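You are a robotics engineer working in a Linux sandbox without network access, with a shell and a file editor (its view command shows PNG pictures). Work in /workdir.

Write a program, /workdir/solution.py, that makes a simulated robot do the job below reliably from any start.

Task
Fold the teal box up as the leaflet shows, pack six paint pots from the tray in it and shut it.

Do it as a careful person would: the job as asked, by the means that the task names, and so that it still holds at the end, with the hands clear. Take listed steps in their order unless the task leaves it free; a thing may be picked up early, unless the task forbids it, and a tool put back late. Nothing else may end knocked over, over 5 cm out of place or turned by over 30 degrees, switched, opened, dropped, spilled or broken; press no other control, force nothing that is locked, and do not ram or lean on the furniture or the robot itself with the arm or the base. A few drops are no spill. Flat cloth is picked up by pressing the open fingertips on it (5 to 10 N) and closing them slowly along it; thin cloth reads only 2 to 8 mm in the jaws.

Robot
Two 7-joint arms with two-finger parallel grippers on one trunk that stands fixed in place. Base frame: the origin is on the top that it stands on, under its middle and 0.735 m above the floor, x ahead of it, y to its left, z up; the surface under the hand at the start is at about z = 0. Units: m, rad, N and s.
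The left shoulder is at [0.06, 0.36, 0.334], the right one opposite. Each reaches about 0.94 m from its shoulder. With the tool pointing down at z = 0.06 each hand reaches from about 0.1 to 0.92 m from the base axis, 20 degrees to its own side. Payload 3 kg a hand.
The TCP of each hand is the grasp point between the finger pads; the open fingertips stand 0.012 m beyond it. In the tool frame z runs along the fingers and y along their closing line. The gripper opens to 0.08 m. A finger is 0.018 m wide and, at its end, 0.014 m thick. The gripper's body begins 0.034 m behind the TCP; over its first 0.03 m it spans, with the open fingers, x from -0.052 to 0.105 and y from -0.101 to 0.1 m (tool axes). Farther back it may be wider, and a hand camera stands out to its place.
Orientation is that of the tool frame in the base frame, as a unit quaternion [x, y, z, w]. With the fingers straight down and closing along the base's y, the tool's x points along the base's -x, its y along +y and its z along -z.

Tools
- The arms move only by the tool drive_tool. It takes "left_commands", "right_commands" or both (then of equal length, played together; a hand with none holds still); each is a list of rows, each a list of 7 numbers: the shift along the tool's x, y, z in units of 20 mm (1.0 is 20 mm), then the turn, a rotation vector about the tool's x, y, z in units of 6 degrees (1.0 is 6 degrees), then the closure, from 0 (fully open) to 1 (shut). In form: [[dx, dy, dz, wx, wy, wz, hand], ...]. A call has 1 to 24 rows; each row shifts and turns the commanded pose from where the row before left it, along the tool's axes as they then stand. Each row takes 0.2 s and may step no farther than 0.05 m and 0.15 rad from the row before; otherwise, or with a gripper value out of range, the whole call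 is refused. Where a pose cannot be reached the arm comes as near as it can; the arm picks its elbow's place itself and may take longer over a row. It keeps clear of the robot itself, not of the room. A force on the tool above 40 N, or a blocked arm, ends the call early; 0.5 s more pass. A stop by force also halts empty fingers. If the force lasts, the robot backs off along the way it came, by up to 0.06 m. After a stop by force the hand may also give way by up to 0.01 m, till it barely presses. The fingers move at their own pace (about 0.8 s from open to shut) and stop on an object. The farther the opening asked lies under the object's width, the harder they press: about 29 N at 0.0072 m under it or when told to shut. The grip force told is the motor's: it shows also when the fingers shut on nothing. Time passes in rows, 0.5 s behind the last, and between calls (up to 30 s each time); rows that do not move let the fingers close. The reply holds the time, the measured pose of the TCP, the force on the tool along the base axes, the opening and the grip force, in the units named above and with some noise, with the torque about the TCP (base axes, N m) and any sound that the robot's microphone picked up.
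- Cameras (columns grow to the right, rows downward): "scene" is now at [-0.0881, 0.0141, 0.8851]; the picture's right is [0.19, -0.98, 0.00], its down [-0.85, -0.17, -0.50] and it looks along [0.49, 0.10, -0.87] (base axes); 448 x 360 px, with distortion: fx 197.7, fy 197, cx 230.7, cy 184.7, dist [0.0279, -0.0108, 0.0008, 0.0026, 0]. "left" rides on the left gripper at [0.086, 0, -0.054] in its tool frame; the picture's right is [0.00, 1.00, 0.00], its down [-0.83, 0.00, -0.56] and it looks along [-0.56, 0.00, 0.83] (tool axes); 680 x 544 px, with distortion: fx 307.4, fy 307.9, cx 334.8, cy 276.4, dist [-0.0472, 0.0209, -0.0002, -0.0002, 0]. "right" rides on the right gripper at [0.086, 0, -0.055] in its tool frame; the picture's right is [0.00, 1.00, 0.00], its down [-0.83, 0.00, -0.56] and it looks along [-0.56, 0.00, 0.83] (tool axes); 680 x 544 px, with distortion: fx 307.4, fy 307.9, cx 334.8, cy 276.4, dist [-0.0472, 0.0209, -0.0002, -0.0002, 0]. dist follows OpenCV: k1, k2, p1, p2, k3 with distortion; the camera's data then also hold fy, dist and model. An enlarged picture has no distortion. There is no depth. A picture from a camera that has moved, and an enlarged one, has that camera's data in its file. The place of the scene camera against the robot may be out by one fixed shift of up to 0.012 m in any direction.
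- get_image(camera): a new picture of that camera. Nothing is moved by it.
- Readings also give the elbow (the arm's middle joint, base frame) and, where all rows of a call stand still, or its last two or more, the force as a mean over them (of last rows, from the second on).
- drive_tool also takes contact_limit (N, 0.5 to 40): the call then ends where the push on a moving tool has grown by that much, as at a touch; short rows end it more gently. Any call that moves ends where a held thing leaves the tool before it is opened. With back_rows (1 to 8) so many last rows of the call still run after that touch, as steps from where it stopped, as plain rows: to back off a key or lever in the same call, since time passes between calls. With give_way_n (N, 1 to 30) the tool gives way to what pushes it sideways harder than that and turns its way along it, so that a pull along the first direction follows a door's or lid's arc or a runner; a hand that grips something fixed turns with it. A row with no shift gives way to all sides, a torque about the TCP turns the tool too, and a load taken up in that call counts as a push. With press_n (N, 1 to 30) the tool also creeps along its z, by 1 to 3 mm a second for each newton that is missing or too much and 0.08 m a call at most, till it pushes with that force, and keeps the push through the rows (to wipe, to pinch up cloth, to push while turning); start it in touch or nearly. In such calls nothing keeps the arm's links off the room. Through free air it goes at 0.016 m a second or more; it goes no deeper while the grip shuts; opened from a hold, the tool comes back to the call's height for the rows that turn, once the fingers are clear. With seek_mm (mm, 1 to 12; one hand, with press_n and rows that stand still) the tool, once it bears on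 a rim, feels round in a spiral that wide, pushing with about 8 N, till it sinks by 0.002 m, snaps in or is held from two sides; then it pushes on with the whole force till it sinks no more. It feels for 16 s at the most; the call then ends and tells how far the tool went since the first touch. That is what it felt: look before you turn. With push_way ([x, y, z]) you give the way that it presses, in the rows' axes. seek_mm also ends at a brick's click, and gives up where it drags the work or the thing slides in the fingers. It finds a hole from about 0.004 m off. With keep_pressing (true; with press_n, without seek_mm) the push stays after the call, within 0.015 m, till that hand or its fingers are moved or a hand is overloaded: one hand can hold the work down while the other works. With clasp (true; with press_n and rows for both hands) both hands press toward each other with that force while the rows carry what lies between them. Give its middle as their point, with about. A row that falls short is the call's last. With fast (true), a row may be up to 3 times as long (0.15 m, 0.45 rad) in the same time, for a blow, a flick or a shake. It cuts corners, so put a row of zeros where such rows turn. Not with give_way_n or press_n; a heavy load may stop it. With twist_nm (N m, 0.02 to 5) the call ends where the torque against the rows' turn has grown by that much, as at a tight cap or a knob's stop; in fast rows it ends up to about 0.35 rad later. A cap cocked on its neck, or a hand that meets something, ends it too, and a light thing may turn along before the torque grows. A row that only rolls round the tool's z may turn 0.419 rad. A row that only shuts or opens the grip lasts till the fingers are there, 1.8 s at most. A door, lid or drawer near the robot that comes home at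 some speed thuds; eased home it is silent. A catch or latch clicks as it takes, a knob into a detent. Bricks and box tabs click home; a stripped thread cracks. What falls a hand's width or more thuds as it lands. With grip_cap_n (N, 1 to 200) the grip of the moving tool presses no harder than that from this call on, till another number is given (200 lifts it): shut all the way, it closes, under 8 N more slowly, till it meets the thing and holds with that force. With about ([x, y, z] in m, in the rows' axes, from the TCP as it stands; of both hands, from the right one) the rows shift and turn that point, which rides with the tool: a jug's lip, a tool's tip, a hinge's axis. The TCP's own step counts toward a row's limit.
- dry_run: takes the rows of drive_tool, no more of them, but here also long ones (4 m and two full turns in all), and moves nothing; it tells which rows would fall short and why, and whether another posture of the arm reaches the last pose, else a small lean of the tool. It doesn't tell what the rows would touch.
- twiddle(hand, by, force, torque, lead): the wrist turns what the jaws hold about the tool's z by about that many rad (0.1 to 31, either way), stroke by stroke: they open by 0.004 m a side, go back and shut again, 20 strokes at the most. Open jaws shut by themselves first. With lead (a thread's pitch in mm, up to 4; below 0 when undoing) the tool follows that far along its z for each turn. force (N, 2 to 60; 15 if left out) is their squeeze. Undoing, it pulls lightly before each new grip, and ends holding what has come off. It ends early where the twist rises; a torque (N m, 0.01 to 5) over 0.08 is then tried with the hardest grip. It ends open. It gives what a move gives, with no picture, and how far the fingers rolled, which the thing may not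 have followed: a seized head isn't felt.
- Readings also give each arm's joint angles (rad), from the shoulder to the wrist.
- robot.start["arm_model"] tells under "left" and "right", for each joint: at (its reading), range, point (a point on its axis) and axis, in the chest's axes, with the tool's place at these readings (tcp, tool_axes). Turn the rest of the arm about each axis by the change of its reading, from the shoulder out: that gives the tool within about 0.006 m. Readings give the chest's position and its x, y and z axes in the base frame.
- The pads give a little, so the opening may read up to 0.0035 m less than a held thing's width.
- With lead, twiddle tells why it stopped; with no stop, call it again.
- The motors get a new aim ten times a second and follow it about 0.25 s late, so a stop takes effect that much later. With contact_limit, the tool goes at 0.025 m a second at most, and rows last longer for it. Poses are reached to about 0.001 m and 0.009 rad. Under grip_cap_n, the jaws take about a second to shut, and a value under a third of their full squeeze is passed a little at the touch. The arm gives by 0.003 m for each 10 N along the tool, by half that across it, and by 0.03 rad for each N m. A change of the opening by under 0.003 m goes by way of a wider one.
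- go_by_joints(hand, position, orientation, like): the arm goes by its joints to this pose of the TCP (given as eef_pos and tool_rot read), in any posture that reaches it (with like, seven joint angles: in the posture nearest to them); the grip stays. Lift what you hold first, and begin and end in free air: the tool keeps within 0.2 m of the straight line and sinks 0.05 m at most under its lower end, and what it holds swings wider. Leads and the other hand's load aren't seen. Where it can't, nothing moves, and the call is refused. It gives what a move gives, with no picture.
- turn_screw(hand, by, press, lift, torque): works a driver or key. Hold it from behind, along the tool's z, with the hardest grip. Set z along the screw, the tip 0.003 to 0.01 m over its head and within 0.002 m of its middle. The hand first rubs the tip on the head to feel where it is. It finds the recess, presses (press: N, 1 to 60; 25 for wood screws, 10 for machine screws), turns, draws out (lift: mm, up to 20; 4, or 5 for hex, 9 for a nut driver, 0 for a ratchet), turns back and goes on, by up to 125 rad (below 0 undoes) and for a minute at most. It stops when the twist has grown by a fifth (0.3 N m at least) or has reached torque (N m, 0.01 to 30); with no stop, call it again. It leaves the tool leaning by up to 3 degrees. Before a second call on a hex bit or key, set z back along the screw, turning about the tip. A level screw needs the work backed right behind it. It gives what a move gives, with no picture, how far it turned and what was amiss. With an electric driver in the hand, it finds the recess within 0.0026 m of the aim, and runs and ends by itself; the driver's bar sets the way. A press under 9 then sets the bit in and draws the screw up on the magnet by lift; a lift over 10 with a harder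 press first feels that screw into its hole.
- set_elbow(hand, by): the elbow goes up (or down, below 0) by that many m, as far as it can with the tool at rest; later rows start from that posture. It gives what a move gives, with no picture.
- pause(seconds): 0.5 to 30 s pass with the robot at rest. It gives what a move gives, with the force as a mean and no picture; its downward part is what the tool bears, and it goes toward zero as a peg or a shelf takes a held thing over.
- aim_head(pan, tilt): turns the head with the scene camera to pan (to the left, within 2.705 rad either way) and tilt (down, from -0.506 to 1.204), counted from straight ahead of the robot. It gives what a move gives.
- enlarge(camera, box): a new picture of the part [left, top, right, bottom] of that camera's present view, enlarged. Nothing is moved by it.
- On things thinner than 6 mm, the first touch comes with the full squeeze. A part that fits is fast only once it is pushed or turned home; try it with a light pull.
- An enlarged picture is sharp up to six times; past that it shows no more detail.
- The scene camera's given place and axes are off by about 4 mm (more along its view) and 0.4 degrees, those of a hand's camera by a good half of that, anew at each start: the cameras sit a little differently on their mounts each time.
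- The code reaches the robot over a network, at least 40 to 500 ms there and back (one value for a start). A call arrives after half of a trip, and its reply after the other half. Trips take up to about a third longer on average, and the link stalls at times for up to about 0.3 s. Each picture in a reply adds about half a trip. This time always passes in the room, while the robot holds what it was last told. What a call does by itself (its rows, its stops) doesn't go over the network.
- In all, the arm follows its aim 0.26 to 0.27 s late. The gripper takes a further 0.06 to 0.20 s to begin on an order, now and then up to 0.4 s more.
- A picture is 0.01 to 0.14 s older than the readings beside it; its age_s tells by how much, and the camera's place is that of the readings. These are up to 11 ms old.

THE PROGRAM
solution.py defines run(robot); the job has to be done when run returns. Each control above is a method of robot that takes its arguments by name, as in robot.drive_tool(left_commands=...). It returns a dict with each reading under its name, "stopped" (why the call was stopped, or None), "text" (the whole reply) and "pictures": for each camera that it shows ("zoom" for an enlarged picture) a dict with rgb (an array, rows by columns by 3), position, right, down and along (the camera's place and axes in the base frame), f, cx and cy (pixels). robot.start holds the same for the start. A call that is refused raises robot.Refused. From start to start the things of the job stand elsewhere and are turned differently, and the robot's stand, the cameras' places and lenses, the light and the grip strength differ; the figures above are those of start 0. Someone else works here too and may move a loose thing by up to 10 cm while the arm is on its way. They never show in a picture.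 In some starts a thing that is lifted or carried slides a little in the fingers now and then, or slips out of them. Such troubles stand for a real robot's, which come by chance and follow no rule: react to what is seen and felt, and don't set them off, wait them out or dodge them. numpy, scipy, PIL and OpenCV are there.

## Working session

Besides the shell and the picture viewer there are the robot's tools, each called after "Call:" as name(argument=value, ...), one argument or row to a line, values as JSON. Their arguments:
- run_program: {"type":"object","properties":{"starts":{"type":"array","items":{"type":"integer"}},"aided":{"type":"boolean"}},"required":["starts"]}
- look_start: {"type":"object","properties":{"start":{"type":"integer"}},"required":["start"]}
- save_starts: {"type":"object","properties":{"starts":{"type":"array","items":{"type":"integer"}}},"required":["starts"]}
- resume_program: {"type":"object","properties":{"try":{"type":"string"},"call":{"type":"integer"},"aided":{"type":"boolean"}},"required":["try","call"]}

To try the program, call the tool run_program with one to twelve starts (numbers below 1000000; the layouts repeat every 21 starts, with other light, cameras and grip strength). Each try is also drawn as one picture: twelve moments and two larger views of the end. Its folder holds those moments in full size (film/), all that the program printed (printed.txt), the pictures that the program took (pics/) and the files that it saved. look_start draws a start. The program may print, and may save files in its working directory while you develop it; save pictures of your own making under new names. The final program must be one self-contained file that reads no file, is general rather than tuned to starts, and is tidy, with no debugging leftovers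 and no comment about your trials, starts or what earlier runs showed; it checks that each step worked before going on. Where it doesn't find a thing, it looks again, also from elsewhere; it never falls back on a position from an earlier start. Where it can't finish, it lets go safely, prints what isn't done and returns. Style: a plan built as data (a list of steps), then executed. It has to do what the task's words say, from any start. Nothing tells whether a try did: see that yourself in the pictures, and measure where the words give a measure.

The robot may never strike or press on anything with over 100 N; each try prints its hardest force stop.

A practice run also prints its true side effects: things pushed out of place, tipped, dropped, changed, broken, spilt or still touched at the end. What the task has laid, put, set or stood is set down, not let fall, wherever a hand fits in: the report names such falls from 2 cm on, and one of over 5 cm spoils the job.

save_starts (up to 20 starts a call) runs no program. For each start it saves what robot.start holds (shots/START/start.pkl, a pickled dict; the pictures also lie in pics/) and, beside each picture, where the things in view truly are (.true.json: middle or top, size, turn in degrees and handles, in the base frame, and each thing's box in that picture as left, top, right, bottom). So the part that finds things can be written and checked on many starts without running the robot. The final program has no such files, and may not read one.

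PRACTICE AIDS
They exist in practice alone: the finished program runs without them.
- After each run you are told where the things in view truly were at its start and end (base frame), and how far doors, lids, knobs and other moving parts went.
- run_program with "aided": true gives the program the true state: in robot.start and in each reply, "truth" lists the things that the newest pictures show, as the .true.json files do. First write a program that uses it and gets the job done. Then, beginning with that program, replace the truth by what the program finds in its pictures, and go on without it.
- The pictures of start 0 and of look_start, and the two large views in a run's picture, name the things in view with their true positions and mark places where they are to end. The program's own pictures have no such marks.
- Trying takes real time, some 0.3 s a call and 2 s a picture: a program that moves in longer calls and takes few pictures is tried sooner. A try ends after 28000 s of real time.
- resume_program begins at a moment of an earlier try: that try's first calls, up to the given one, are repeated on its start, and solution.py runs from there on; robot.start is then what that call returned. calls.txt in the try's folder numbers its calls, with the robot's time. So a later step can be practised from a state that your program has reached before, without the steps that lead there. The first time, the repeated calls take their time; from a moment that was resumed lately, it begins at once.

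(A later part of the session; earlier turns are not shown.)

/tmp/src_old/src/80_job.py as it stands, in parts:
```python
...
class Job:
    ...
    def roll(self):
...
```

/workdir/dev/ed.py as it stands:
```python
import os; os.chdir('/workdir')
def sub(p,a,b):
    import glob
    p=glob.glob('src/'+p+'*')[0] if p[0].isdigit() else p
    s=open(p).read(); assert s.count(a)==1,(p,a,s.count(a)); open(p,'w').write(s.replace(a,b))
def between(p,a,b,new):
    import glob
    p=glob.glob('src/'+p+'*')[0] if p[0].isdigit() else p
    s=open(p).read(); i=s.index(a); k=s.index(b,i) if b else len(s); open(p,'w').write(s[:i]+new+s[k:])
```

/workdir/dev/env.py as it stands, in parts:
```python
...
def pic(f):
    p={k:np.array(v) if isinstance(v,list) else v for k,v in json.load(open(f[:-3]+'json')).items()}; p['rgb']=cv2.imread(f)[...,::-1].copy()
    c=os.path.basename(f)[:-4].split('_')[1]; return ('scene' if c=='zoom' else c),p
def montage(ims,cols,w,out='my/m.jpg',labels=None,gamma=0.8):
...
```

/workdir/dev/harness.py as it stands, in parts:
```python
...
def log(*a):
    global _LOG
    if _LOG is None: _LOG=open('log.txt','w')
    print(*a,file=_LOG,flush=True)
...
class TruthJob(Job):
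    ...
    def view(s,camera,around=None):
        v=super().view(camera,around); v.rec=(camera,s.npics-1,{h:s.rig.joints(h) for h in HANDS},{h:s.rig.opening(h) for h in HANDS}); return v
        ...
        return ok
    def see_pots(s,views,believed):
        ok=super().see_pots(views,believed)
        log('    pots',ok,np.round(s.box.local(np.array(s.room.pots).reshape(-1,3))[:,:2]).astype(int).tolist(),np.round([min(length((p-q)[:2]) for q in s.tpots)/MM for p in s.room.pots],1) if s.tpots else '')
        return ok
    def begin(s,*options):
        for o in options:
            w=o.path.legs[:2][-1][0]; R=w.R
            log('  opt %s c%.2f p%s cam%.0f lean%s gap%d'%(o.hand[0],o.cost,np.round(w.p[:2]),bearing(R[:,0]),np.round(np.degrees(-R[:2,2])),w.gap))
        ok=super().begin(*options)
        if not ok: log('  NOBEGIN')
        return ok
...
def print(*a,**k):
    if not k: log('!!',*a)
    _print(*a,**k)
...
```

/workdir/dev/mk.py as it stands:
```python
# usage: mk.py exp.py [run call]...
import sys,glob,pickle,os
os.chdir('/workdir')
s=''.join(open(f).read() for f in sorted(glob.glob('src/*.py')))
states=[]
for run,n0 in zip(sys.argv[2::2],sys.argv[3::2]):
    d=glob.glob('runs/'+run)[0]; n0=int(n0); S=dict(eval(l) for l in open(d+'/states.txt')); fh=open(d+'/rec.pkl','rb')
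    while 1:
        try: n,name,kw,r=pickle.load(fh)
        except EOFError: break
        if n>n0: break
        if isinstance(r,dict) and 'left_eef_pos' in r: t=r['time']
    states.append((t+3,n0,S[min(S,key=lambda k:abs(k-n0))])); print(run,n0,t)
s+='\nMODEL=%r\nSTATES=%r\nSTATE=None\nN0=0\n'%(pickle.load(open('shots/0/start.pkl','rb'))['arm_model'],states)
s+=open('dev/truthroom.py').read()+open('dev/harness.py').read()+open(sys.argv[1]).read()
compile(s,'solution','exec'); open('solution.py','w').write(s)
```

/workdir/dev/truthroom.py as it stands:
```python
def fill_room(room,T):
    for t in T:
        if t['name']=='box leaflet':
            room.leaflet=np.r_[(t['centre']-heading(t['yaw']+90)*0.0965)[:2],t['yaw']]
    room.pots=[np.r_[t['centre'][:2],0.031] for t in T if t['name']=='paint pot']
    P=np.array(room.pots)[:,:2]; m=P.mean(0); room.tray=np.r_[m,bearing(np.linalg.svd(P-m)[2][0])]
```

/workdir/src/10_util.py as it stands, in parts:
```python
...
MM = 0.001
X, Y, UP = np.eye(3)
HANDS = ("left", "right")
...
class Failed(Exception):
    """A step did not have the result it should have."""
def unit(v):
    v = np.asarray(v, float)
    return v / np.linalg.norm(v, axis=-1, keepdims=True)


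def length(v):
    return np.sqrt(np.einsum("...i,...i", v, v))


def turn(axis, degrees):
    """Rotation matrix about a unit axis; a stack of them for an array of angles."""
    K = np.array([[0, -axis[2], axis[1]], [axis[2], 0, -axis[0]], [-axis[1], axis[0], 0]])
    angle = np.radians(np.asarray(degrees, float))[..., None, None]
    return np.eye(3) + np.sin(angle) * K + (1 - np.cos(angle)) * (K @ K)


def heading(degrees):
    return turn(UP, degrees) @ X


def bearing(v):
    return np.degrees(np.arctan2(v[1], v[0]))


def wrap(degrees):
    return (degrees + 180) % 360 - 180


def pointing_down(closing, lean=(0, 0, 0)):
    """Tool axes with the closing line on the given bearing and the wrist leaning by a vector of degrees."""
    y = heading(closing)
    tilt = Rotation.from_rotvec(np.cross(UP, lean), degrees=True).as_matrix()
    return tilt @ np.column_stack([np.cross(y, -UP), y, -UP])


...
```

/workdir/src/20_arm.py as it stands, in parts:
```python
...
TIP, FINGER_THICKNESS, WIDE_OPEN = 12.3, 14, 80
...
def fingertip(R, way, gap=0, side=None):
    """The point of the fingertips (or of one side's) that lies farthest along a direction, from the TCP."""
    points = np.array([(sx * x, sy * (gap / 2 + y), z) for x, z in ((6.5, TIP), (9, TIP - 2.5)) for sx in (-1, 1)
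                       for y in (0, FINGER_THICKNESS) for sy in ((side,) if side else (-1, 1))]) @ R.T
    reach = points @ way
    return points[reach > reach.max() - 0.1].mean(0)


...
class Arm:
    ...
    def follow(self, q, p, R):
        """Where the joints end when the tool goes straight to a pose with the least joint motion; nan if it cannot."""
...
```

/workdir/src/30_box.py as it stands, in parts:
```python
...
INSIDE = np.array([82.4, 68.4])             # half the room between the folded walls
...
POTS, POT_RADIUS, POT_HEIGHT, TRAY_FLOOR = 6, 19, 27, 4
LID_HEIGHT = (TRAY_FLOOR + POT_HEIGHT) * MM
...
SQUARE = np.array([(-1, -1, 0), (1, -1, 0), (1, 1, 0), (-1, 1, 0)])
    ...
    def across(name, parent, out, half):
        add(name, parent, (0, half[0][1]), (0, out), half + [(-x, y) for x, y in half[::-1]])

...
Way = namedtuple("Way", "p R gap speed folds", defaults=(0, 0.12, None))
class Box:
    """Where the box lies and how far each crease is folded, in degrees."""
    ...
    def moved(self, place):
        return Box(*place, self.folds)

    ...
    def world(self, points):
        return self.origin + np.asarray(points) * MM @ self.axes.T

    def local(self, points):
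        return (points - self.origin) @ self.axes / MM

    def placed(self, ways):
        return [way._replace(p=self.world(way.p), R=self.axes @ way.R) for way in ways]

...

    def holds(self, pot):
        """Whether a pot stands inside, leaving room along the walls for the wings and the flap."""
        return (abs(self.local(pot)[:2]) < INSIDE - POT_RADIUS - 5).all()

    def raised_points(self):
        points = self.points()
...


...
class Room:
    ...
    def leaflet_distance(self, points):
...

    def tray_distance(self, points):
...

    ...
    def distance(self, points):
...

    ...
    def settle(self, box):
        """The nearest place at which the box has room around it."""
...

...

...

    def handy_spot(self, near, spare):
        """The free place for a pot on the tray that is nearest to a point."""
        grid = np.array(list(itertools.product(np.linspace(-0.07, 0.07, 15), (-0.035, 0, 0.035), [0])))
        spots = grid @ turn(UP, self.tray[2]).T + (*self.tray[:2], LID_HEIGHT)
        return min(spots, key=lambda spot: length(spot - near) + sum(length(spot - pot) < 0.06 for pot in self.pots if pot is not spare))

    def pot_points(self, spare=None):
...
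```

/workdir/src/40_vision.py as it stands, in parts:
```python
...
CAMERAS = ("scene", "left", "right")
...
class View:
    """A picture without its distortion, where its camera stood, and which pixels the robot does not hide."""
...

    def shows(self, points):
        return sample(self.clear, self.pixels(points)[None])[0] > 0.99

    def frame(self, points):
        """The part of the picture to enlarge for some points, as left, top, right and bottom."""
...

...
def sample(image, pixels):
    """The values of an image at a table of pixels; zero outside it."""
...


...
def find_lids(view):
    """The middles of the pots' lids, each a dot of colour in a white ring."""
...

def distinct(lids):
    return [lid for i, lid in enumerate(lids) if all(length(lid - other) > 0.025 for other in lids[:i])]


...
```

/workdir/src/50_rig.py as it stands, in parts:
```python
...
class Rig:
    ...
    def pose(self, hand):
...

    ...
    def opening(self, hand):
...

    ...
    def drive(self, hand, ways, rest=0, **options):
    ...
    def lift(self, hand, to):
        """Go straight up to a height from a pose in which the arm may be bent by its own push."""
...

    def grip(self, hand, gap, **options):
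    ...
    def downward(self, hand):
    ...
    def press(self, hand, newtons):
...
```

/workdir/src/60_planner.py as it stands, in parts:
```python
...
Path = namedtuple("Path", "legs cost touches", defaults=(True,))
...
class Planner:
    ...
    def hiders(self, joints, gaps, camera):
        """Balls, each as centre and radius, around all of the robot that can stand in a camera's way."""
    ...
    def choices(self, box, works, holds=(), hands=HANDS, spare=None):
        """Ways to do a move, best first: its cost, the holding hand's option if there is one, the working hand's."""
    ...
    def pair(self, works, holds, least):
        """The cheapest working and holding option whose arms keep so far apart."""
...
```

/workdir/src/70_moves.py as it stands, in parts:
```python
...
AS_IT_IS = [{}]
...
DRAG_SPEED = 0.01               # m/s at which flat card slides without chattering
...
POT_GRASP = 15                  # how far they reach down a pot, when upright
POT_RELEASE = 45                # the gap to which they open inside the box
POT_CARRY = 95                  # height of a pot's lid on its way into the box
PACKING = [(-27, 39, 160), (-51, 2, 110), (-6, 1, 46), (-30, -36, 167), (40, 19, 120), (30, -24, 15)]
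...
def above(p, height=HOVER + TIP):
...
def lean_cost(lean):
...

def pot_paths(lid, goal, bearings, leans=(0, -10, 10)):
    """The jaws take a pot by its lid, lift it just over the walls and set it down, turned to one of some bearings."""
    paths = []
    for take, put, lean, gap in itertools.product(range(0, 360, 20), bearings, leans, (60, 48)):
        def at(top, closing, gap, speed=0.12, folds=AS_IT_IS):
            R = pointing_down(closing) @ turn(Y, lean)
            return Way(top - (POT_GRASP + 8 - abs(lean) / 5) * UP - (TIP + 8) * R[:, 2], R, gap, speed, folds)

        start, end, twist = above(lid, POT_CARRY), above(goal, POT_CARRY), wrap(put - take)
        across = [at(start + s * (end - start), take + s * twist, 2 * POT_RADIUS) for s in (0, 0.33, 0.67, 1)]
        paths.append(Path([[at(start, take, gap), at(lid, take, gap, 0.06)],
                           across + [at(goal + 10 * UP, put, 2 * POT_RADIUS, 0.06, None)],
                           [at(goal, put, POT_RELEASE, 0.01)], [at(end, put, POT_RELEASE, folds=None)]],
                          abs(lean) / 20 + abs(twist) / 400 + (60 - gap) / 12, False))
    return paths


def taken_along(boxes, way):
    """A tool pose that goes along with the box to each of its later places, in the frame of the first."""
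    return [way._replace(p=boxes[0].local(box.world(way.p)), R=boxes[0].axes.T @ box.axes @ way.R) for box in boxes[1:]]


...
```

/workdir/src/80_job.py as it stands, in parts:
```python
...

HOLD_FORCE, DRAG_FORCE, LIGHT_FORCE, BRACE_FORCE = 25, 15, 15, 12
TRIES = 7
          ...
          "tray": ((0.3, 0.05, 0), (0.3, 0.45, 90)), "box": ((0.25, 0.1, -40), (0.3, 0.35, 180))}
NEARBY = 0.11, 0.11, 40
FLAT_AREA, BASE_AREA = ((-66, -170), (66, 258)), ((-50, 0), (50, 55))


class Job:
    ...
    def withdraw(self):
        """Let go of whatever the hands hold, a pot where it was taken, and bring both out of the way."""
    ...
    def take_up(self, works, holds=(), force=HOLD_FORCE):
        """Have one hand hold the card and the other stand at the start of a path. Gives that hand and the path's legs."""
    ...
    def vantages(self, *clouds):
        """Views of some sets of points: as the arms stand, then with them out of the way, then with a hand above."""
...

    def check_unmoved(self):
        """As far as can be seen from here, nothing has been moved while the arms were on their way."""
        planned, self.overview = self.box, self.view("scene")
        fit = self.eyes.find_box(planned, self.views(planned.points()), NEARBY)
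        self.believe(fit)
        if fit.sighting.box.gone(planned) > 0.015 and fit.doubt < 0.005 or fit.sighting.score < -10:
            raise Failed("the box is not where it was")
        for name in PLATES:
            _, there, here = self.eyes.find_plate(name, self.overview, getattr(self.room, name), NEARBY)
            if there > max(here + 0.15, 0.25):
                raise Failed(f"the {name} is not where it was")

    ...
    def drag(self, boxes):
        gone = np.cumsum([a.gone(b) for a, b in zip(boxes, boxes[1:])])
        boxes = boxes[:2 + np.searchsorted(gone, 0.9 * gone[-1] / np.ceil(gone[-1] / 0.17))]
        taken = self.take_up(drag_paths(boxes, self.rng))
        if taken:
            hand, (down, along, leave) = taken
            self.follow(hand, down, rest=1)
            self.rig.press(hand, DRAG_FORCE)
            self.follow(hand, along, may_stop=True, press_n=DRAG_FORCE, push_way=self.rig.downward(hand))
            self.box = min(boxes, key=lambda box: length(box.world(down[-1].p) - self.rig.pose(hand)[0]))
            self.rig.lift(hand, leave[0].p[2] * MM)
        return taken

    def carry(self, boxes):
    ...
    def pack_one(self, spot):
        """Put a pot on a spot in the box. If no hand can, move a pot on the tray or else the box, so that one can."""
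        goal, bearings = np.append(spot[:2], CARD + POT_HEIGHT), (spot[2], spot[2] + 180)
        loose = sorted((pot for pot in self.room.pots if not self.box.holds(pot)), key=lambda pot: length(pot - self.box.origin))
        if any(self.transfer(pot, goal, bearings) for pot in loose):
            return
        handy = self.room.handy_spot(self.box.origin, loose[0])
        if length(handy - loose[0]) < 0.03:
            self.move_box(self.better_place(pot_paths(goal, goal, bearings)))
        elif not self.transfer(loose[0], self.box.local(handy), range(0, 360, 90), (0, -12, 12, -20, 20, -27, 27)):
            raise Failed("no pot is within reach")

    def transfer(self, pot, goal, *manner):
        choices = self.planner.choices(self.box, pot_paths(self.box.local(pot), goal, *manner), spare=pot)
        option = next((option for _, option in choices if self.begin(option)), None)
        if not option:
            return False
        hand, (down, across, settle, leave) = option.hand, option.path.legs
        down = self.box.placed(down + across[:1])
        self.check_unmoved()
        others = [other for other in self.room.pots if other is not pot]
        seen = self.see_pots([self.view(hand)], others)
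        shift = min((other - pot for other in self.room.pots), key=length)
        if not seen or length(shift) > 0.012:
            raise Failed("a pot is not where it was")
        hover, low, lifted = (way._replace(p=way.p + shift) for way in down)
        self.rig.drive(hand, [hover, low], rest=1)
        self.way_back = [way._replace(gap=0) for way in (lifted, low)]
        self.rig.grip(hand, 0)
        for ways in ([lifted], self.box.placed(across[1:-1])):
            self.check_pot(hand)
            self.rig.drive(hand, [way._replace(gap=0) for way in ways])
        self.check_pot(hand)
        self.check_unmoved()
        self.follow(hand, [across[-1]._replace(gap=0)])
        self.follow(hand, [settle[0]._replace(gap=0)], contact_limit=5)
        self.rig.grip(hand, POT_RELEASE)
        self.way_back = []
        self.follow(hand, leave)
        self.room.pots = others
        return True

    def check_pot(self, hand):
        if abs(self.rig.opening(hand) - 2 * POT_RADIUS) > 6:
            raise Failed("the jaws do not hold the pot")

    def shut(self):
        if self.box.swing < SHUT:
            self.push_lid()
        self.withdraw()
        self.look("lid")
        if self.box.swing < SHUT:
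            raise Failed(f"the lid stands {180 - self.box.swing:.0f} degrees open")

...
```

View /workdir/my/m.jpg

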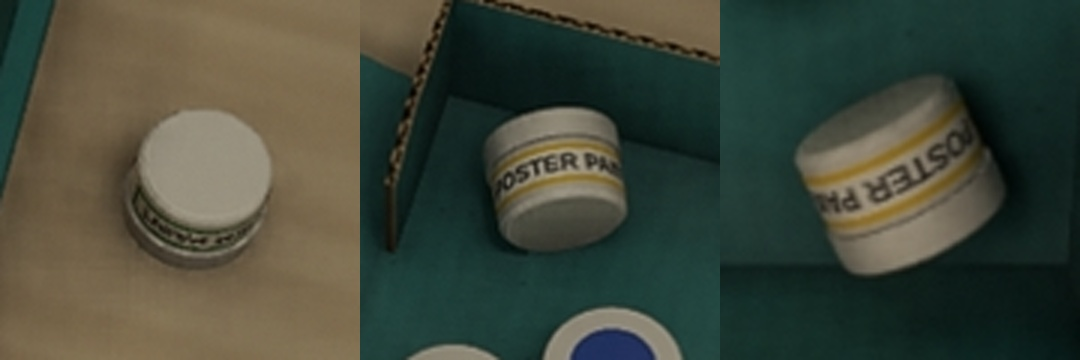

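```bash
cd /workdir; cat > dev/drop.py <<'E'
def raw(j,tag=None):
    r=j.rig.robot.get_image(camera='scene')
    P=[t for t in r['truth'] if t['name']=='paint pot']
    if tag: log('  RAW',tag,[(np.round(j.box.local(np.array(t['centre']))).astype(int).tolist(),t['tilt']) for t in P])
    return P
def drop(j,goal):
    for _ in range(2):
        j.withdraw(); P=raw(j); j.room.pots=[np.r_[t['centre'][:2],LID_HEIGHT] for t in P if t['tilt']<5]
        loose=sorted((p for p in j.room.pots if j.room.tray_distance(p*(1,1,0))<0),key=lambda p:length(p-j.box.origin))
        if not loose: return
        pot=loose[0]; g=j.box.local(loose[-1])[:2]+goal[1:] if goal[0]=='pot' else goal
        ch=j.planner.choices(j.box,pot_paths(j.box.local(pot),np.array([*g,POT_CARRY-11.]),range(0,360,90)),spare=pot)
        o=next(o for _,o in ch if j.begin(o)); down,across,_,_=o.path.legs
        j.follow(o.hand,down,rest=1,may_stop=True); j.rig.grip(o.hand,0)
        if j.rig.opening(o.hand)<30: continue
        j.follow(o.hand,[w._replace(gap=0) for w in across[:-1]],may_stop=True); j.rig.grip(o.hand,70,may_stop=True)
        j.rig.lift(o.hand,0.15); j.room.pots=[p for p in j.room.pots if p is not pot]; return
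def show(j):
    j.withdraw(); j.overview=j.view('scene'); P=raw(j,'end')
    V=[v.rec for b in j.vantages(SQUARE*0.2+j.room.tray*(1,1,0),j.box.world(SQUARE*120)) for v in b]
    pickle.dump(dict(views=V,pots=P,mounts=j.eyes.mounts,place=j.box.place,folds=j.box.folds,tray=j.room.tray,leaflet=j.room.leaflet),open('fallen.pkl','wb'))
E
cat dev/drop.py > dev/x.py; cat >> dev/x.py <<'E'
def main(j):
    for g in [('pot',20,10),(-40,-88),(50,-62)]: drop(j,g)
    show(j)
E
python3 dev/mk.py dev/x.py 092_start74 672
```

```text
092_start74 672 1164.1
```

Call:
resume_program(
  try="092_start74",
  call=672,
  aided=true,
)

```text
start 74: the program ran to its end; ended at 1351 s after 110 calls; force stops 0; side effects: paint pot was dropped, not set down; paint pot was dropped, not set down; paint pot was dropped, not set down; paint pot was let fall 6 cm into its place; paint pot was let fall 6 cm into its place; paint pot was let fall 6 cm into its place; picture: runs/096_start74/film.png
truly, at the start (base frame, m): teal box middle [0.196, 0.149, 0.002], turned -61.0 degrees; paint pot middle [0.165, -0.119, 0.018], turned -57.0 degrees; teal box inside top [0.197, 0.15, 0.003], turned -61.0 degrees; paint pot middle [0.257, -0.151, 0.018], turned -55.0 degrees; paint pot middle [0.101, -0.149, 0.018], turned -85.0 degrees; paint pot middle [0.13, -0.21, 0.018], turned -71.0 degrees; paint pot middle [0.193, -0.181, 0.018], turned -83.0 degrees; paint pot middle [0.228, -0.09, 0.018], turned -69.0 degrees; box leaflet middle [0.641, 0.166, 0.133], turned -101.0 degrees; folded blue t-shirt middle [0.326, -0.467, 0.031], turned -89.0 degrees; folded green t-shirt middle [0.328, -0.463, 0.01], turned -91.0 degrees; teal box right lid wing middle [0.421,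 0.161, 0.002], turned to 0.0 degrees (shut 90.0, open 0.0); teal box right back ear middle [0.338, 0.103, 0.002], turned to 0.0 degrees (shut 90.0, open 0.0); teal box lid flap middle [0.451, 0.291, 0.002], turned to 0.0 degrees (shut 90.0, open 0.0)
truly, at the end (base frame, m): teal box middle [0.372, 0.116, 0.002], turned 0.0 degrees; paint pot middle [0.344, 0.154, 0.017], turned -69.0 degrees; teal box inside top [0.372, 0.117, 0.003], turned 0.0 degrees; paint pot middle [0.322, 0.118, 0.017], turned 95.0 degrees; paint pot middle [0.367, 0.115, 0.017], turned -51.0 degrees; paint pot middle [0.2, -0.171, 0.018], turned -41.0 degrees; paint pot middle [0.354, -0.092, 0.014], turned -73.0 degrees; paint pot middle [0.422, 0.069, 0.022], turned -6.0 degrees; teal box wall top middle [0.372, 0.042, 0.053], turned to 86.0 degrees (shut 90.0, open 0.0); teal box inner wall middle [0.372, 0.046, 0.028], turned to 93.2 degrees (shut 90.0, open 0.0); teal box front wall middle [0.372, 0.039, 0.027], turned to 89.4 degrees (shut 90.0, open 0.0); teal box left side middle [0.288, 0.116, 0.027], turned to 89.1 degrees (shut 90.0, open 0.0); teal box right side middle [0.457, 0.115, 0.027], turned to 89.1 degrees (shut 90.0, open 0.0); teal box left back ear middle [0.316, 0.188, 0.027], turned to 91.8 degrees (shut 90.0, open 0.0); teal box right back ear middle [0.428, 0.188, 0.027], turned to 90.7 degrees (shut 90.0, open 0.0); teal box left front ear middle [0.317, 0.042, 0.028], turned to 89.6 degrees (shut 90.0, open 0.0)
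truly, parts that move: teal box right lid wing turns from 90 (shut) to 0 (open) degrees: 0 at the start, 0 to 89 on the way, 89 at the end; teal box right back ear turns from 90 (shut) to 0 (open) degrees: 0 at the start, 0 to 90.7 on the way, 90.7 at the end; teal box lid flap turns from 90 (shut) to 0 (open) degrees: 0 at the start, 0 to 56.9 on the way, 56.9 at the end; teal box wall top turns from 90 (shut) to 0 (open) degrees: 86 at the start, 86 to 86 on the way, 86 at the end; teal box inner wall turns from 90 (shut) to 0 (open) degrees: 93.2 at the start, 93.2 to 93.2 on the way, 93.2 at the end; teal box front wall turns from 90 (shut) to 0 (open) degrees: 89.4 at the start, 89.4 to 89.5 on the way, 89.4 at the end; teal box left side turns from 90 (shut) to 0 (open) degrees: 89.1 at the start, 89.1 to 89.1 on the way, 89.1 at the end; teal box left back ear turns from 90 (shut) to 0 (open) degrees: 91.8 at the start, 91.8 to 91.8 on the way, 91.8 at the end
```

```bash
cd /workdir; grep RAW runs/096_start74/log.txt; python3 - <<'E'
exec(open('/workdir/dev/ed.py').read())
sub('40','''def distinct(lids):''','''POT_RIMS = np.array([(-13.5, 17, -1, 1), (5.5, 19, 0, 1), (13.5, 19, 1, 1), (13.5, 12, 1, 0)])


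def pot_axis(bearings):
    """From foot to lid of a pot that lies on its side along a bearing, or, where that is not a number, stands on its lid."""
    return np.where(np.isnan(bearings)[..., None], -UP, heading(bearings))


def find_fallen(views, spots, rng):
    """The middle and axis of the fallen pot whose rims are seen best over some spots, and in how many views they are seen."""
    grains, angles = [view.grain() for view in views], heading(np.arange(0, 360, 22.5))

    def middles(poses):
        return poses[:, :3] + np.where(np.isnan(poses[:, 3:]), POT_HEIGHT / 2, POT_RADIUS - 1) * MM * UP

    def seen(poses):
        axis, total = pot_axis(poses[:, 3])[:, None], 0
        across = heading(np.nan_to_num(poses[:, 3:]) + 90)
        out = angles[:, :1] * across + angles[:, 1:2] * np.cross(axis, across)
        for (view, grain), (along, radius, end, side) in itertools.product(zip(views, grains), POT_RIMS):
            points = middles(poses)[:, None] + (along * axis + radius * out) * MM
            pixels, sight = view.pixels(points), view.position - points
            facing = (end * np.sum(sight * axis, 2) > 0) | (side * np.sum(sight * out, 2) > 0)
            tangent = unit(np.roll(pixels, 1, 1) - np.roll(pixels, -1, 1) + 1e-9) @ (1, 1j)
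            total += np.mean(facing * -(sample(grain, pixels) @ (1, -1j) * tangent ** 2).real, 1)
        return total

    poses = np.column_stack([spots, np.where(rng.random(len(spots)) < 0.2, np.nan, rng.uniform(0, 360, len(spots)))])
    for shrink in 0.7 ** np.arange(6):
        poses = poses[np.argsort(-np.concatenate([seen(part) for part in np.array_split(poses, len(poses) // 2000 + 1)]))[:100]]
        poses = np.vstack([poses, np.tile(poses, (19, 1)) + shrink * rng.normal(0, (3 * MM, 3 * MM, 0, 20), (1900, 4))])
        poses[-400:, 3] += 180
    return middles(poses)[0], pot_axis(poses[:, 3])[0], seen(poses[:1])[0]


def distinct(lids):''')
sub('40','''    def shows(self, points):''','''    def grain(self):
        """The direction across any edge or line at each pixel, as a vector at twice that angle, of length one at most."""
        image = np.log(cv2.GaussianBlur(self.rgb, (0, 0), 0.8) + 12)
        slopes = np.gradient(image, axis=1) + 1j * np.gradient(image, axis=0)
        doubled, strength = (ndimage.gaussian_filter(part.mean(2), 1) for part in (slopes ** 2, abs(slopes) ** 2))
        return np.dstack([doubled.real, doubled.imag]) * (self.clear / (strength + 0.03 ** 2))[..., None]

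    def shows(self, points):''')
E
cat > dev/fallen.py <<'E'
exec(open('/workdir/dev/env.py').read())
def load(run):
    D=pickle.load(open(f'runs/{run}/fallen.pkl','rb')); P,_=world(0); F=sorted(glob.glob('runs/'+run+'/pics/*.png'),key=lambda f:int(os.path.basename(f).split('_')[0]))
    F=F[-len(D['views']):]; V=[]
    for f,(c,i,q,g) in zip(F,D['views']):
        cc,p=pic(f); assert cc==c; V.append(View(c,p,D['mounts'],P.hiders(q,g,c)))
    P.room.tray,P.room.leaflet=D['tray'],D['leaflet']
    return D,P,Box(*D['place'],D['folds']),V
if __name__=='__main__':
  for run in sys.argv[1:]:
    D,P,box,V=load(run); rng=np.random.default_rng(0)
    print([CAMERAS[v.camera][0] for v in V])
    lids=distinct([l for v in V for l in find_lids(v) if P.room.leaflet_distance(l)>0]); print('lids',np.round(box.local(np.array(lids))[:,:2]).tolist())
    print('true',[(np.round(box.local(np.array(t['centre']))).tolist(),t['tilt'],t['yaw']) for t in D['pots'] if t['tilt']>5])
    H=[v for v in V if v.camera]
    for k in range(POTS+1-len(lids)):
        s=rng.uniform((0.03,-0.33,0),(0.55,0.25,0),(60000,3)); s[:,2]=3.6*MM*((P.room.tray_distance(s)<0)|(abs(box.local(s)[:,:2])<INSIDE).all(1))
        s=s[(P.room.distance(s)>0.01)&(length((s[:,None]-np.array(lids))[...,:2]).min(1)>0.03)]
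        t=time.time(); c,a,sc=find_fallen(H,s,rng); print(box.local(c).round(1),a,bearing(a).round(),sc.round(2),'t',round(time.time()-t,1)); lids.append(c)
E
python3 dev/fallen.py 096_start74
```

```text
  RAW end [([-28, 36, 17], 0), ([-50, 0, 17], 0), ([-5, -3, 17], 0), ([-171, -289, 18], 180), ([-17, -210, 14], 0), ([50, -48, 22], 86)]
['s', 's', 's', 's', 's', 's', 'l', 's', 's', 'r', 's', 's', 'l', 'r', 's', 's', 'r', 's', 's', 'l', 's', 's', 'r', 's', 's', 'l', 'r', 's', 's', 'r']
lids [[-20.0, -208.0], [-6.0, -2.0], [-50.0, 1.0], [-29.0, 36.0]]
true [([-171.0, -289.0, 18.0], 180, -41.0), ([50.0, -48.0, 22.0], 86, -6.0)]
[-170.8 -288.    17.1] [-0. -0. -1.] -180.0 9.95 t 6.8
[ 48.9 -49.8  21.6] [0.001 1.    0.   ] 90.0 8.19 t 6.5
[-216.8 -182.5   18. ] [ 0.55  -0.835  0.   ] -57.0 7.81 t 6.8
```

```bash
cd /workdir; python3 - <<'E'
exec(open('/workdir/dev/ed.py').read())
between('40','POT_RIMS =','def distinct(lids)','''# Circles on a pot: how far along its axis, the radius, the end face that each lies on and whether it shows from the side.
POT_RIMS = [(-13.5, 17, -1, 1), (5.5, 19, 0, 1), (13.5, 19, 1, 1), (13.5, 12, 1, 0)]
POT_FLANK = np.array([(-11, 17), (-5, 17.2), (1, 17.5), (9.5, 19)])


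def pot_outlines(middle, axis, eye):
    """The lines that pots in several poses show to an eye: points on them, their directions and which are in sight."""
    middle, axis, around = middle[:, None], axis[:, None], heading(np.arange(0, 360, 30))
    sight = unit(eye - middle)
    flank = np.cross(axis, sight)
    out = around[:, :1] * unit(flank) + around[:, 1:2] * np.cross(axis, unit(flank))
    for along, radius, end, side in POT_RIMS:
        facing = (end * np.sum(sight * axis, 2) > 0) | (side * np.sum(sight * out, 2) > 0.01)
        yield middle + (along * axis + radius * out) * MM, np.cross(axis, out), facing
    for side in (-1, 1):
        yield middle + (POT_FLANK[:, :1] * axis + side * POT_FLANK[:, 1:] * unit(flank)) * MM, axis, length(flank)


def find_fallen(views, spots, rng):
    """The middle and axis of the pot on its side or its lid that is seen best over any of some spots, and how well."""
    grains = [view.grain() for view in views]

    def pots(poses):
        lying = poses[:, 4:] > 0
        return poses[:, :3] + np.where(lying, POT_RADIUS - 1, POT_HEIGHT / 2) * MM * UP, np.where(lying, heading(poses[:, 3]), -UP)

    def seen(poses):
        total = 0
        for view, grain in zip(views, grains):
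            for points, directions, shown in pot_outlines(*pots(poses), view.position):
                pixels = view.pixels(points)
                along = unit(view.pixels(points + directions * MM) - pixels + 1e-9) @ (1, 1j)
                total -= np.mean(shown * (sample(grain, pixels) @ (1, -1j) * along ** 2).real, 1)
        return total / len(views)

    poses = np.column_stack([spots, rng.uniform((0, -1), (360, 4), (len(spots), 2))])
    for shrink in 0.7 ** np.arange(6):
        scores = np.concatenate([seen(part) for part in np.array_split(poses, len(poses) // 2000 + 1)])
        best = poses[np.argsort(-scores)[:200]]
        poses = np.vstack([best, best + (0, 0, 0, 180, 0), rng.normal(np.tile(best, (8, 1)), shrink * np.array([3 * MM, 3 * MM, 0, 20, 0]))])
    (middle,), (axis,) = pots(best[:1])
    return middle, axis, scores.max()


''')
sub('dev/fallen.py','''lids.append(c)
''','''lids.append(c)
        for v in sorted(H,key=lambda v:length(v.position-c)+(not v.shows(c[None])[0]))[:4]:
            u=v.pixels(c); M=np.array([[3,0,150-3*u[0]],[0,3,120-3*u[1]]]); im=cv2.warpAffine(v.rgb,M,(300,240),flags=cv2.INTER_CUBIC).clip(0,255)
            for pts,_,w in pot_outlines(c[None],a[None],v.position):
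                for p in v.pixels(pts[np.broadcast_to(w>0,pts.shape[:2])]): cv2.circle(im,tuple(np.rint(M@[*p,1]).astype(int).tolist()),1,(255,0,0),-1)
            ims.append(im)
  montage(ims,12,130)
''')
sub('dev/fallen.py','''  for run in sys''','''  ims=[]
  for run in sys''')
E
python3 dev/fallen.py 096_start74 | tail -3; cat dev/drop.py > dev/x.py; cat >> dev/x.py <<'E'
def main(j):
    for g in [('pot',26,-12),(30,-93),(-15,-56)]: drop(j,g)
    show(j)
E
python3 dev/mk.py dev/x.py 092_start74 672
```

```text
[ 49.6 -49.   21.6] [-0.027  1.     0.   ] 92.0 1.54 t 7.1
[-170.8 -288.    17.1] [-0. -0. -1.] -180.0 1.47 t 6.9
[-72.3 -72.7  21.6] [-0.999  0.049  0.   ] 177.0 1.08 t 6.9
092_start74 672 1164.1
```

Call:
resume_program(
  try="092_start74",
  call=672,
  aided=true,
)

```text
start 74: the program ran to its end; ended at 1358 s after 110 calls; force stops 0; side effects: paint pot was dropped, not set down; paint pot was dropped, not set down; paint pot was dropped, not set down; paint pot was let fall 7 cm into its place; paint pot was let fall 6 cm into its place; paint pot was let fall 6 cm into its place; picture: runs/097_start74/film.png
truly, at the start (base frame, m): teal box middle [0.196, 0.149, 0.002], turned -61.0 degrees; paint pot middle [0.165, -0.119, 0.018], turned -57.0 degrees; teal box inside top [0.197, 0.15, 0.003], turned -61.0 degrees; paint pot middle [0.257, -0.151, 0.018], turned -55.0 degrees; paint pot middle [0.101, -0.149, 0.018], turned -85.0 degrees; paint pot middle [0.13, -0.21, 0.018], turned -71.0 degrees; paint pot middle [0.193, -0.181, 0.018], turned -83.0 degrees; paint pot middle [0.228, -0.09, 0.018], turned -69.0 degrees; box leaflet middle [0.641, 0.166, 0.133], turned -101.0 degrees; folded blue t-shirt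 middle [0.326, -0.467, 0.031], turned -89.0 degrees; folded green t-shirt middle [0.328, -0.463, 0.01], turned -91.0 degrees; teal box right lid wing middle [0.421, 0.161, 0.002], turned to 0.0 degrees (shut 90.0, open 0.0); teal box right back ear middle [0.338, 0.103, 0.002], turned to 0.0 degrees (shut 90.0, open 0.0); teal box lid flap middle [0.451, 0.291, 0.002], turned to 0.0 degrees (shut 90.0, open 0.0)
truly, at the end (base frame, m): teal box middle [0.372, 0.115, 0.002], turned 0.0 degrees; paint pot middle [0.344, 0.153, 0.017], turned -69.0 degrees; teal box inside top [0.372, 0.117, 0.003], turned 0.0 degrees; paint pot middle [0.322, 0.118, 0.017], turned 95.0 degrees; paint pot middle [0.369, 0.121, 0.017], turned -51.0 degrees; paint pot middle [0.275, -0.282, 0.014], turned 22.0 degrees; paint pot middle [0.409, -0.058, 0.014], turned 59.0 degrees; paint pot middle [0.355, 0.069, 0.017], turned -33.0 degrees; teal box wall top middle [0.372, 0.042, 0.053], turned to 85.9 degrees (shut 90.0, open 0.0); teal box inner wall middle [0.372, 0.046, 0.028], turned to 93.3 degrees (shut 90.0, open 0.0); teal box front wall middle [0.372, 0.038, 0.027], turned to 89.4 degrees (shut 90.0, open 0.0); teal box left side middle [0.288, 0.115, 0.027], turned to 89.1 degrees (shut 90.0, open 0.0); teal box right side middle [0.457, 0.115, 0.027], turned to 89.1 degrees (shut 90.0, open 0.0); teal box left back ear middle [0.316, 0.188, 0.027], turned to 91.7 degrees (shut 90.0, open 0.0); teal box right back ear middle [0.428, 0.188, 0.027], turned to 90.7 degrees (shut 90.0, open 0.0); teal box left front ear middle [0.317, 0.042, 0.028], turned to 89.6 degrees (shut 90.0, open 0.0)
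truly, parts that move: teal box right lid wing turns from 90 (shut) to 0 (open) degrees: 0 at the start, 0 to 89 on the way, 89 at the end; teal box right back ear turns from 90 (shut) to 0 (open) degrees: 0 at the start, 0 to 90.7 on the way, 90.7 at the end; teal box lid flap turns from 90 (shut) to 0 (open) degrees: 0 at the start, 0 to 56.9 on the way, 56.9 at the end; teal box wall top turns from 90 (shut) to 0 (open) degrees: 86 at the start, 85.9 to 86 on the way, 85.9 at the end; teal box inner wall turns from 90 (shut) to 0 (open) degrees: 93.2 at the start, 93.2 to 93.3 on the way, 93.3 at the end; teal box front wall turns from 90 (shut) to 0 (open) degrees: 89.4 at the start, 89.4 to 89.4 on the way, 89.4 at the end; teal box left side turns from 90 (shut) to 0 (open) degrees: 89.1 at the start, 89.1 to 89.1 on the way, 89.1 at the end; teal box left back ear turns from 90 (shut) to 0 (open) degrees: 91.8 at the start, 91.7 to 91.8 on the way, 91.7 at the end
```

```bash
cd /workdir; python3 dev/fallen.py 096_start74 097_start74 | tail -6
```

```text
['s', 's', 's', 's', 's', 's', 'l', 's', 's', 'r', 's', 's', 'l', 'r', 's', 's', 'r', 's', 's', 'l', 's', 's', 'r', 's', 's', 'l', 'r', 's', 's', 'r']
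lids [[-18.0, -48.0], [-50.0, 0.0], [-4.0, 4.0], [-29.0, 36.0]]
true [([-96.0, -400.0, 14.0], 180, 22.0), ([38.0, -175.0, 14.0], 180, 59.0)]
[  36.7 -175.    13.5] [-0. -0. -1.] -180.0 1.31 t 5.6
[ -96.6 -397.7   13.5] [-0. -0. -1.] -180.0 1.19 t 6.2
[-72.4 -72.8  21.6] [-0.999  0.052  0.   ] 177.0 1.02 t 6.1
```

View /workdir/my/m.jpg

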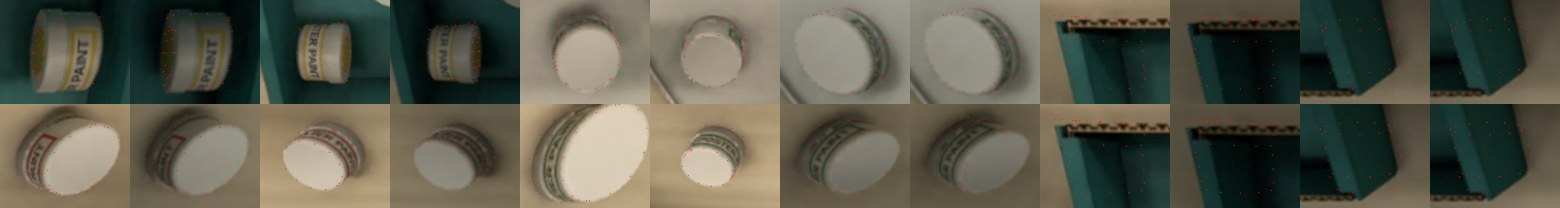

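```bash
cd /workdir; grep -n POT_CARRY src/* dev/drop.py | cut -c1-60; python3 - <<'E'
exec(open('/workdir/dev/ed.py').read())
sub('70','''POT_CARRY = 95                  # height of a pot's lid on its way into the box''','''POT_LIFT = 65                   # how far a pot is lifted on its way into the box''')
between('70','def pot_paths(','def taken_along','''def pot_path(start, end, beyond, gap, cost):
    """The jaws take a pot, lift it just over the walls and set it down.

    Each end is a point that lies some way beyond the fingertips, followed by the jaws' bearing and their lean there.
    """
    def at(share, rise, gap, speed=0.12, folds=AS_IT_IS):
        *point, closing, lean = start + share * change
        R = pointing_down(closing) @ turn(Y, lean)
        return Way(point + rise * UP - (TIP + beyond) * R[:, 2], R, gap, speed, folds)

    change = np.subtract(end, start)
    change[3] = wrap(change[3])
    down, leave = [at(0, POT_LIFT, gap), at(0, 0, gap, 0.06)], [at(1, POT_LIFT, POT_RELEASE, folds=None)]
    across = [at(share, POT_LIFT, 2 * POT_RADIUS) for share in (0, 0.33, 0.67, 1)] + [at(1, 10, 2 * POT_RADIUS, 0.06, None)]
    return Path([down, across, [at(1, 0, POT_RELEASE, 0.01)], leave], cost + abs(change[3]) / 400 + (60 - gap) / 12, False)


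def pot_paths(lid, goal, bearings, leans=(0, -10, 10)):
    """A standing pot is taken by its lid and set down with the jaws turned to one of some bearings."""
    paths = []
    for take, put, lean, gap in itertools.product(range(0, 360, 20), bearings, leans, (60, 48)):
        below = (POT_GRASP + 8 - abs(lean) / 5) * UP
        paths.append(pot_path((*lid - below, take, lean), (*goal - below, put, lean), 8, gap, abs(lean) / 20))
    return paths


def righting_paths(middle, axis, spots, rng):
    """A fallen pot is brought to one of some spots, if possible turned so far that it settles a quarter turn more upright."""
    paths = []
    for spot in spots:
        take = bearing(axis) + rng.choice(range(0, 360, 15 if axis[2] else 90))
        put, (first, last) = rng.uniform(0, 360), rng.choice([(-24, 48), (48, -24), (-8, 50), (0, 0), (12, 12)])
        upright = (turn(Y, last - first) @ (axis @ pointing_down(take))) @ -UP
        height = abs(upright) * POT_HEIGHT / 2 + np.sqrt(max(1 - upright ** 2, 0)) * POT_RADIUS - 2
        if first == last or upright - axis[2] > 0.6:
            paths.append(pot_path((*middle, take, first), (*above(spot, height), put, last), -6, rng.choice((60, 52, 44)),
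                                  4 * (first == last)))
    return paths


def nudge_paths(top):
    """The fingertips press on the top of a pot in the box and draw it toward the middle."""
    paths, shift = [], -15 * unit(top * (1, 1, 0))
    for closing, lean in itertools.product(range(0, 360, 20), (0, -12, 12)):
        R = pointing_down(closing) @ turn(Y, lean)
        p = top - fingertip(R, -UP)
        down = [Way(above(p), R, folds=AS_IT_IS), Way(p + 4 * UP, R, 0, 0.05, AS_IT_IS)]
        leave = [Way(above(p + shift), R, folds=AS_IT_IS)]
        paths.append(Path([down, [Way(p + shift, R, 0, DRAG_SPEED)], leave], lean_cost(lean * X), False))
    return paths


''')
sub('30','''    def holds(self, pot):
        """Whether a pot stands inside, leaving room along the walls for the wings and the flap."""
        return (abs(self.local(pot)[:2]) < INSIDE - POT_RADIUS - 5).all()
''','''    def holds(self, pots, margin=POT_RADIUS + 5):
        """Whether a pot stands inside, leaving room along the walls for the wings and the flap."""
        return (abs(self.local(pots)[..., :2]) < INSIDE - margin).all(-1)
''')
sub('30','''    def handy_spot(''','''    def elbow_room(self, spots, box):
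        """How far spots on the table are from all that stands there, the tray aside."""
        near = spatial.KDTree(np.vstack([self.pot_points(), box.raised_points()])[:, :2]).query(spots[:, :2])[0]
        return np.minimum(near, self.distance(spots))

    def handy_spot(''')
sub('40','''        total = 0
        for view, grain in zip(views, grains):
            for points, directions, shown in pot_outlines(*pots(poses), view.position):''','''        total, (middle, axis) = 0, pots(poses)
        for view, grain in zip(views, grains):
            for points, directions, shown in pot_outlines(middle, axis, view.position):''')
sub('40','return total / len(views)','return total / (sum(view.shows(middle) for view in views) + 2)')
between('80','    def see_pots(','    def check_unmoved','''    def lids(self, views):
        """The lids in some views, each from the view that shows it best."""
        lids = [(length(lid - view.position) ** 2 / view.position[2], lid) for view in views for lid in find_lids(view)]
        return distinct([lid for _, lid in sorted(lids, key=lambda pair: pair[0]) if self.room.leaflet_distance(lid) > 0])

    def see_pots(self, views, believed):
        """The pots in some views, and those believed to stand elsewhere. False if they do not add up."""
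        lids = self.lids(views)
        for pots in (lids, distinct(lids + believed)):
            if len(pots) == POTS:
                self.room.pots = pots
                return True
        return False

    def look_at_pots(self, anew=False):
        """Find all pots standing, after righting one that has fallen over."""
        for _ in range(6):
            seen = []
            for views in self.vantages(SQUARE * 0.2 + self.room.tray * (1, 1, 0), self.box.world(SQUARE * 120)):
                seen += views
                if self.see_pots(seen, [] if anew else self.room.pots):
                    return
            self.room.pots = self.lids(seen)
            self.right_pot([view for view in seen if CAMERAS[view.camera] in HANDS] or seen)
        raise Failed("a pot does not stay upright")

''')
sub('80','''            hand, (down, along, leave) = taken
            self.follow(hand, down, rest=1)
            self.rig.press(hand, DRAG_FORCE)
            self.follow(hand, along, may_stop=True, press_n=DRAG_FORCE, push_way=self.rig.downward(hand))
            self.box = min(boxes, key=lambda box: length(box.world(down[-1].p) - self.rig.pose(hand)[0]))
            self.rig.lift(hand, leave[0].p[2] * MM)
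        return taken
''','''            hand, legs = taken
            reached = self.draw(hand, *legs, DRAG_FORCE)
            self.box = min(boxes, key=lambda box: length(box.world(legs[0][-1].p) - reached))
        return taken

    def draw(self, hand, down, along, leave, newtons):
        """Press on something and take it along some ways. Gives the point that the hand got to."""
        self.follow(hand, down, rest=1)
        self.rig.press(hand, newtons)
        self.follow(hand, along, may_stop=True, press_n=newtons, push_way=self.rig.downward(hand))
        reached = self.rig.pose(hand)[0]
        self.rig.lift(hand, leave[0].p[2] * MM)
        return reached
''')
sub('80','''        if length(handy - loose[0]) < 0.03:''','''        if self.box.holds(loose[0], margin=0):
            self.nudge(loose[0])
        elif length(handy - loose[0]) < 0.03:''')
between('80','    def transfer(','    def shut(self)','''    def transfer(self, pot, goal, *manner):
        choices = self.planner.choices(self.box, pot_paths(self.box.local(pot), goal, *manner), spare=pot)
        option = next((option for _, option in choices if self.begin(option)), None)
        if not option:
            return False
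        planned, others = self.box, [other for other in self.room.pots if other is not pot]
        self.check_unmoved()
        seen = self.see_pots([self.view(option.hand)], others)
        shift = min((other - pot for other in self.room.pots), key=length)
        if not seen or length(shift) > 0.012:
            raise Failed("a pot is not where it was")
        self.convey(option.hand, *option.path.legs, planned.moved(planned.place + shift * (1, 1, 0)))
        self.room.pots = others
        return True

    def convey(self, hand, down, across, settle, leave, frame):
        """Take a pot, with the first ways counted from a given place of the box, and set it down gently."""
        hover, low, lifted = frame.placed(down + across[:1])
        self.rig.drive(hand, [hover, low], rest=1)
        self.way_back = [way._replace(gap=0) for way in (lifted, low)]
        self.rig.grip(hand, 0)
        for ways in ([lifted], self.box.placed(across[1:-1])):
            self.check_pot(hand)
            self.rig.drive(hand, [way._replace(gap=0) for way in ways])
        self.check_unmoved()
        self.check_pot(hand)
        self.follow(hand, [across[-1]._replace(gap=0)])
        self.follow(hand, [settle[0]._replace(gap=0)], contact_limit=5)
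        self.check_pot(hand)
        self.rig.grip(hand, POT_RELEASE)
        self.way_back = []
        self.follow(hand, leave)

    def check_pot(self, hand):
        if not POT_HEIGHT - 4 < self.rig.opening(hand) < 2 * POT_RADIUS + 6:
            raise Failed("the jaws do not hold the pot")

    def right_pot(self, views):
        """Find a pot that has fallen over and bring it a step nearer to standing."""
        spots = self.rng.uniform(*STRAY_AREA, (60000, 3))
        spots[self.box.holds(spots, margin=0) | (self.room.tray_distance(spots) < 0), 2] = TRAY_FLOOR * MM
        room = self.room.elbow_room(spots, self.box)
        middle, axis, seen = find_fallen(views, spots[room > 0.012], self.rng)
        if seen < 1 or len(self.room.pots) >= POTS:
            raise Failed("the pots cannot all be made out")
        free = spots[np.minimum(room, self.room.tray_distance(spots)) > 0.04][:1500]
        taken = self.take_up(righting_paths(self.box.local(middle), axis @ self.box.axes, self.box.local(free), self.rng))
        if taken:
            self.convey(taken[0], *taken[1], self.box)
        else:
            self.nudge(middle * (1, 1, 2) - TRAY_FLOOR * MM * UP)

    def nudge(self, top):
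        """Draw a pot in the box away from the walls, so that the jaws get around it."""
        taken = self.box.holds(top, margin=0) and self.take_up(nudge_paths(self.box.local(top)))
        if not taken:
            raise Failed("a pot is out of the hands' reach")
        self.draw(taken[0], *taken[1], NUDGE_FORCE)

''')
sub('80','HOLD_FORCE, DRAG_FORCE, LIGHT_FORCE, BRACE_FORCE = 25, 15, 15, 12','HOLD_FORCE, DRAG_FORCE, LIGHT_FORCE, BRACE_FORCE, NUDGE_FORCE = 25, 15, 15, 12, 4')
sub('80','''NEARBY = 0.11, 0.11, 40
''','''NEARBY = 0.11, 0.11, 40
STRAY_AREA = (0.03, -0.33, 0), (0.55, 0.3, 0)                   # where a fallen pot is looked for
''')
sub('dev/drop.py','POT_CARRY-11.','31.')
sub('dev/fallen.py','''s=s[(P.room.distance(s)>0.01)&(length((s[:,None]-np.array(lids))[...,:2]).min(1)>0.03)]''','''P.room.pots=list(lids); rm=P.room.elbow_room(s,box); free=s[np.minimum(rm,P.room.tray_distance(s))>0.04][:1500]; s=s[rm>0.012]''')
sub('dev/fallen.py','''; lids.append(c)
''','''; lids.append(c)
        t=time.time()
        for cost,o in list(P.choices(box,righting_paths(box.local(c),a@box.axes,box.local(free),rng)))[:2]: print('     ',o.hand,round(cost,2),[(box.world(w.p).round(2),round(bearing(w.R[:,1])),round(np.degrees(np.arcsin(w.R[2,0]))),int(w.gap)) for w in (o.path.legs[0][1],o.path.legs[2][0])],round(time.time()-t))
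''')
E
python3 dev/fallen.py 096_start74 097_start74 | grep -v "^\['s'\|^lids"
```

```text
src/70_moves.py:12:POT_CARRY = 95                  # height 
src/70_moves.py:314:        start, end, twist = above(lid, P
dev/drop.py:12:        ch=j.planner.choices(j.box,pot_paths(
true [([-171.0, -289.0, 18.0], 180, -41.0), ([50.0, -48.0, 22.0], 86, -6.0)]
[ 49.6 -49.   21.6] [-0.013  1.     0.   ] 91.0 1.72 t 6.3
      right 5.01 [(array([0.42, 0.07, 0.03]), 91, 0, 60), (array([ 0.47, -0.14,  0.02]), 116, 0, 45)] 1
      left 5.02 [(array([0.42, 0.07, 0.03]), 91, 0, 60), (array([ 0.47, -0.14,  0.02]), 116, 0, 45)] 1
[-170.7 -288.    17.1] [-0. -0. -1.] -180.0 1.47 t 6.3
[-313.3 -121.4   18. ] [0.757 0.653 0.   ] 41.0 1.19 t 6.0
true [([-96.0, -400.0, 14.0], 180, 22.0), ([38.0, -175.0, 14.0], 180, 59.0)]
[ -96.5 -397.8   13.5] [-0. -0. -1.] -180.0 1.49 t 5.7
      right 0.84 [(array([ 0.28, -0.28,  0.02]), 150, 48, 60), (array([ 0.49, -0.07,  0.03]), 165, -24, 45)] 4
      right 0.92 [(array([ 0.28, -0.28,  0.02]), 150, 48, 60), (array([ 0.49, -0.07,  0.03]), 165, -24, 45)] 4
[  36.8 -175.    13.5] [-0. -0. -1.] -180.0 1.46 t 5.7
      right 0.21 [(array([ 0.41, -0.06,  0.02]), 165, -24, 60), (array([ 0.39, -0.24,  0.02]), 168, 48, 45)] 4
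      right 0.29 [(array([ 0.41, -0.06,  0.02]), 180, -24, 60), (array([ 0.4 , -0.12,  0.02]), -162, 48, 45)] 4
[-211.8 -377.2   18. ] [0.96 0.28 0.  ] 16.0 0.8 t 5.9
```

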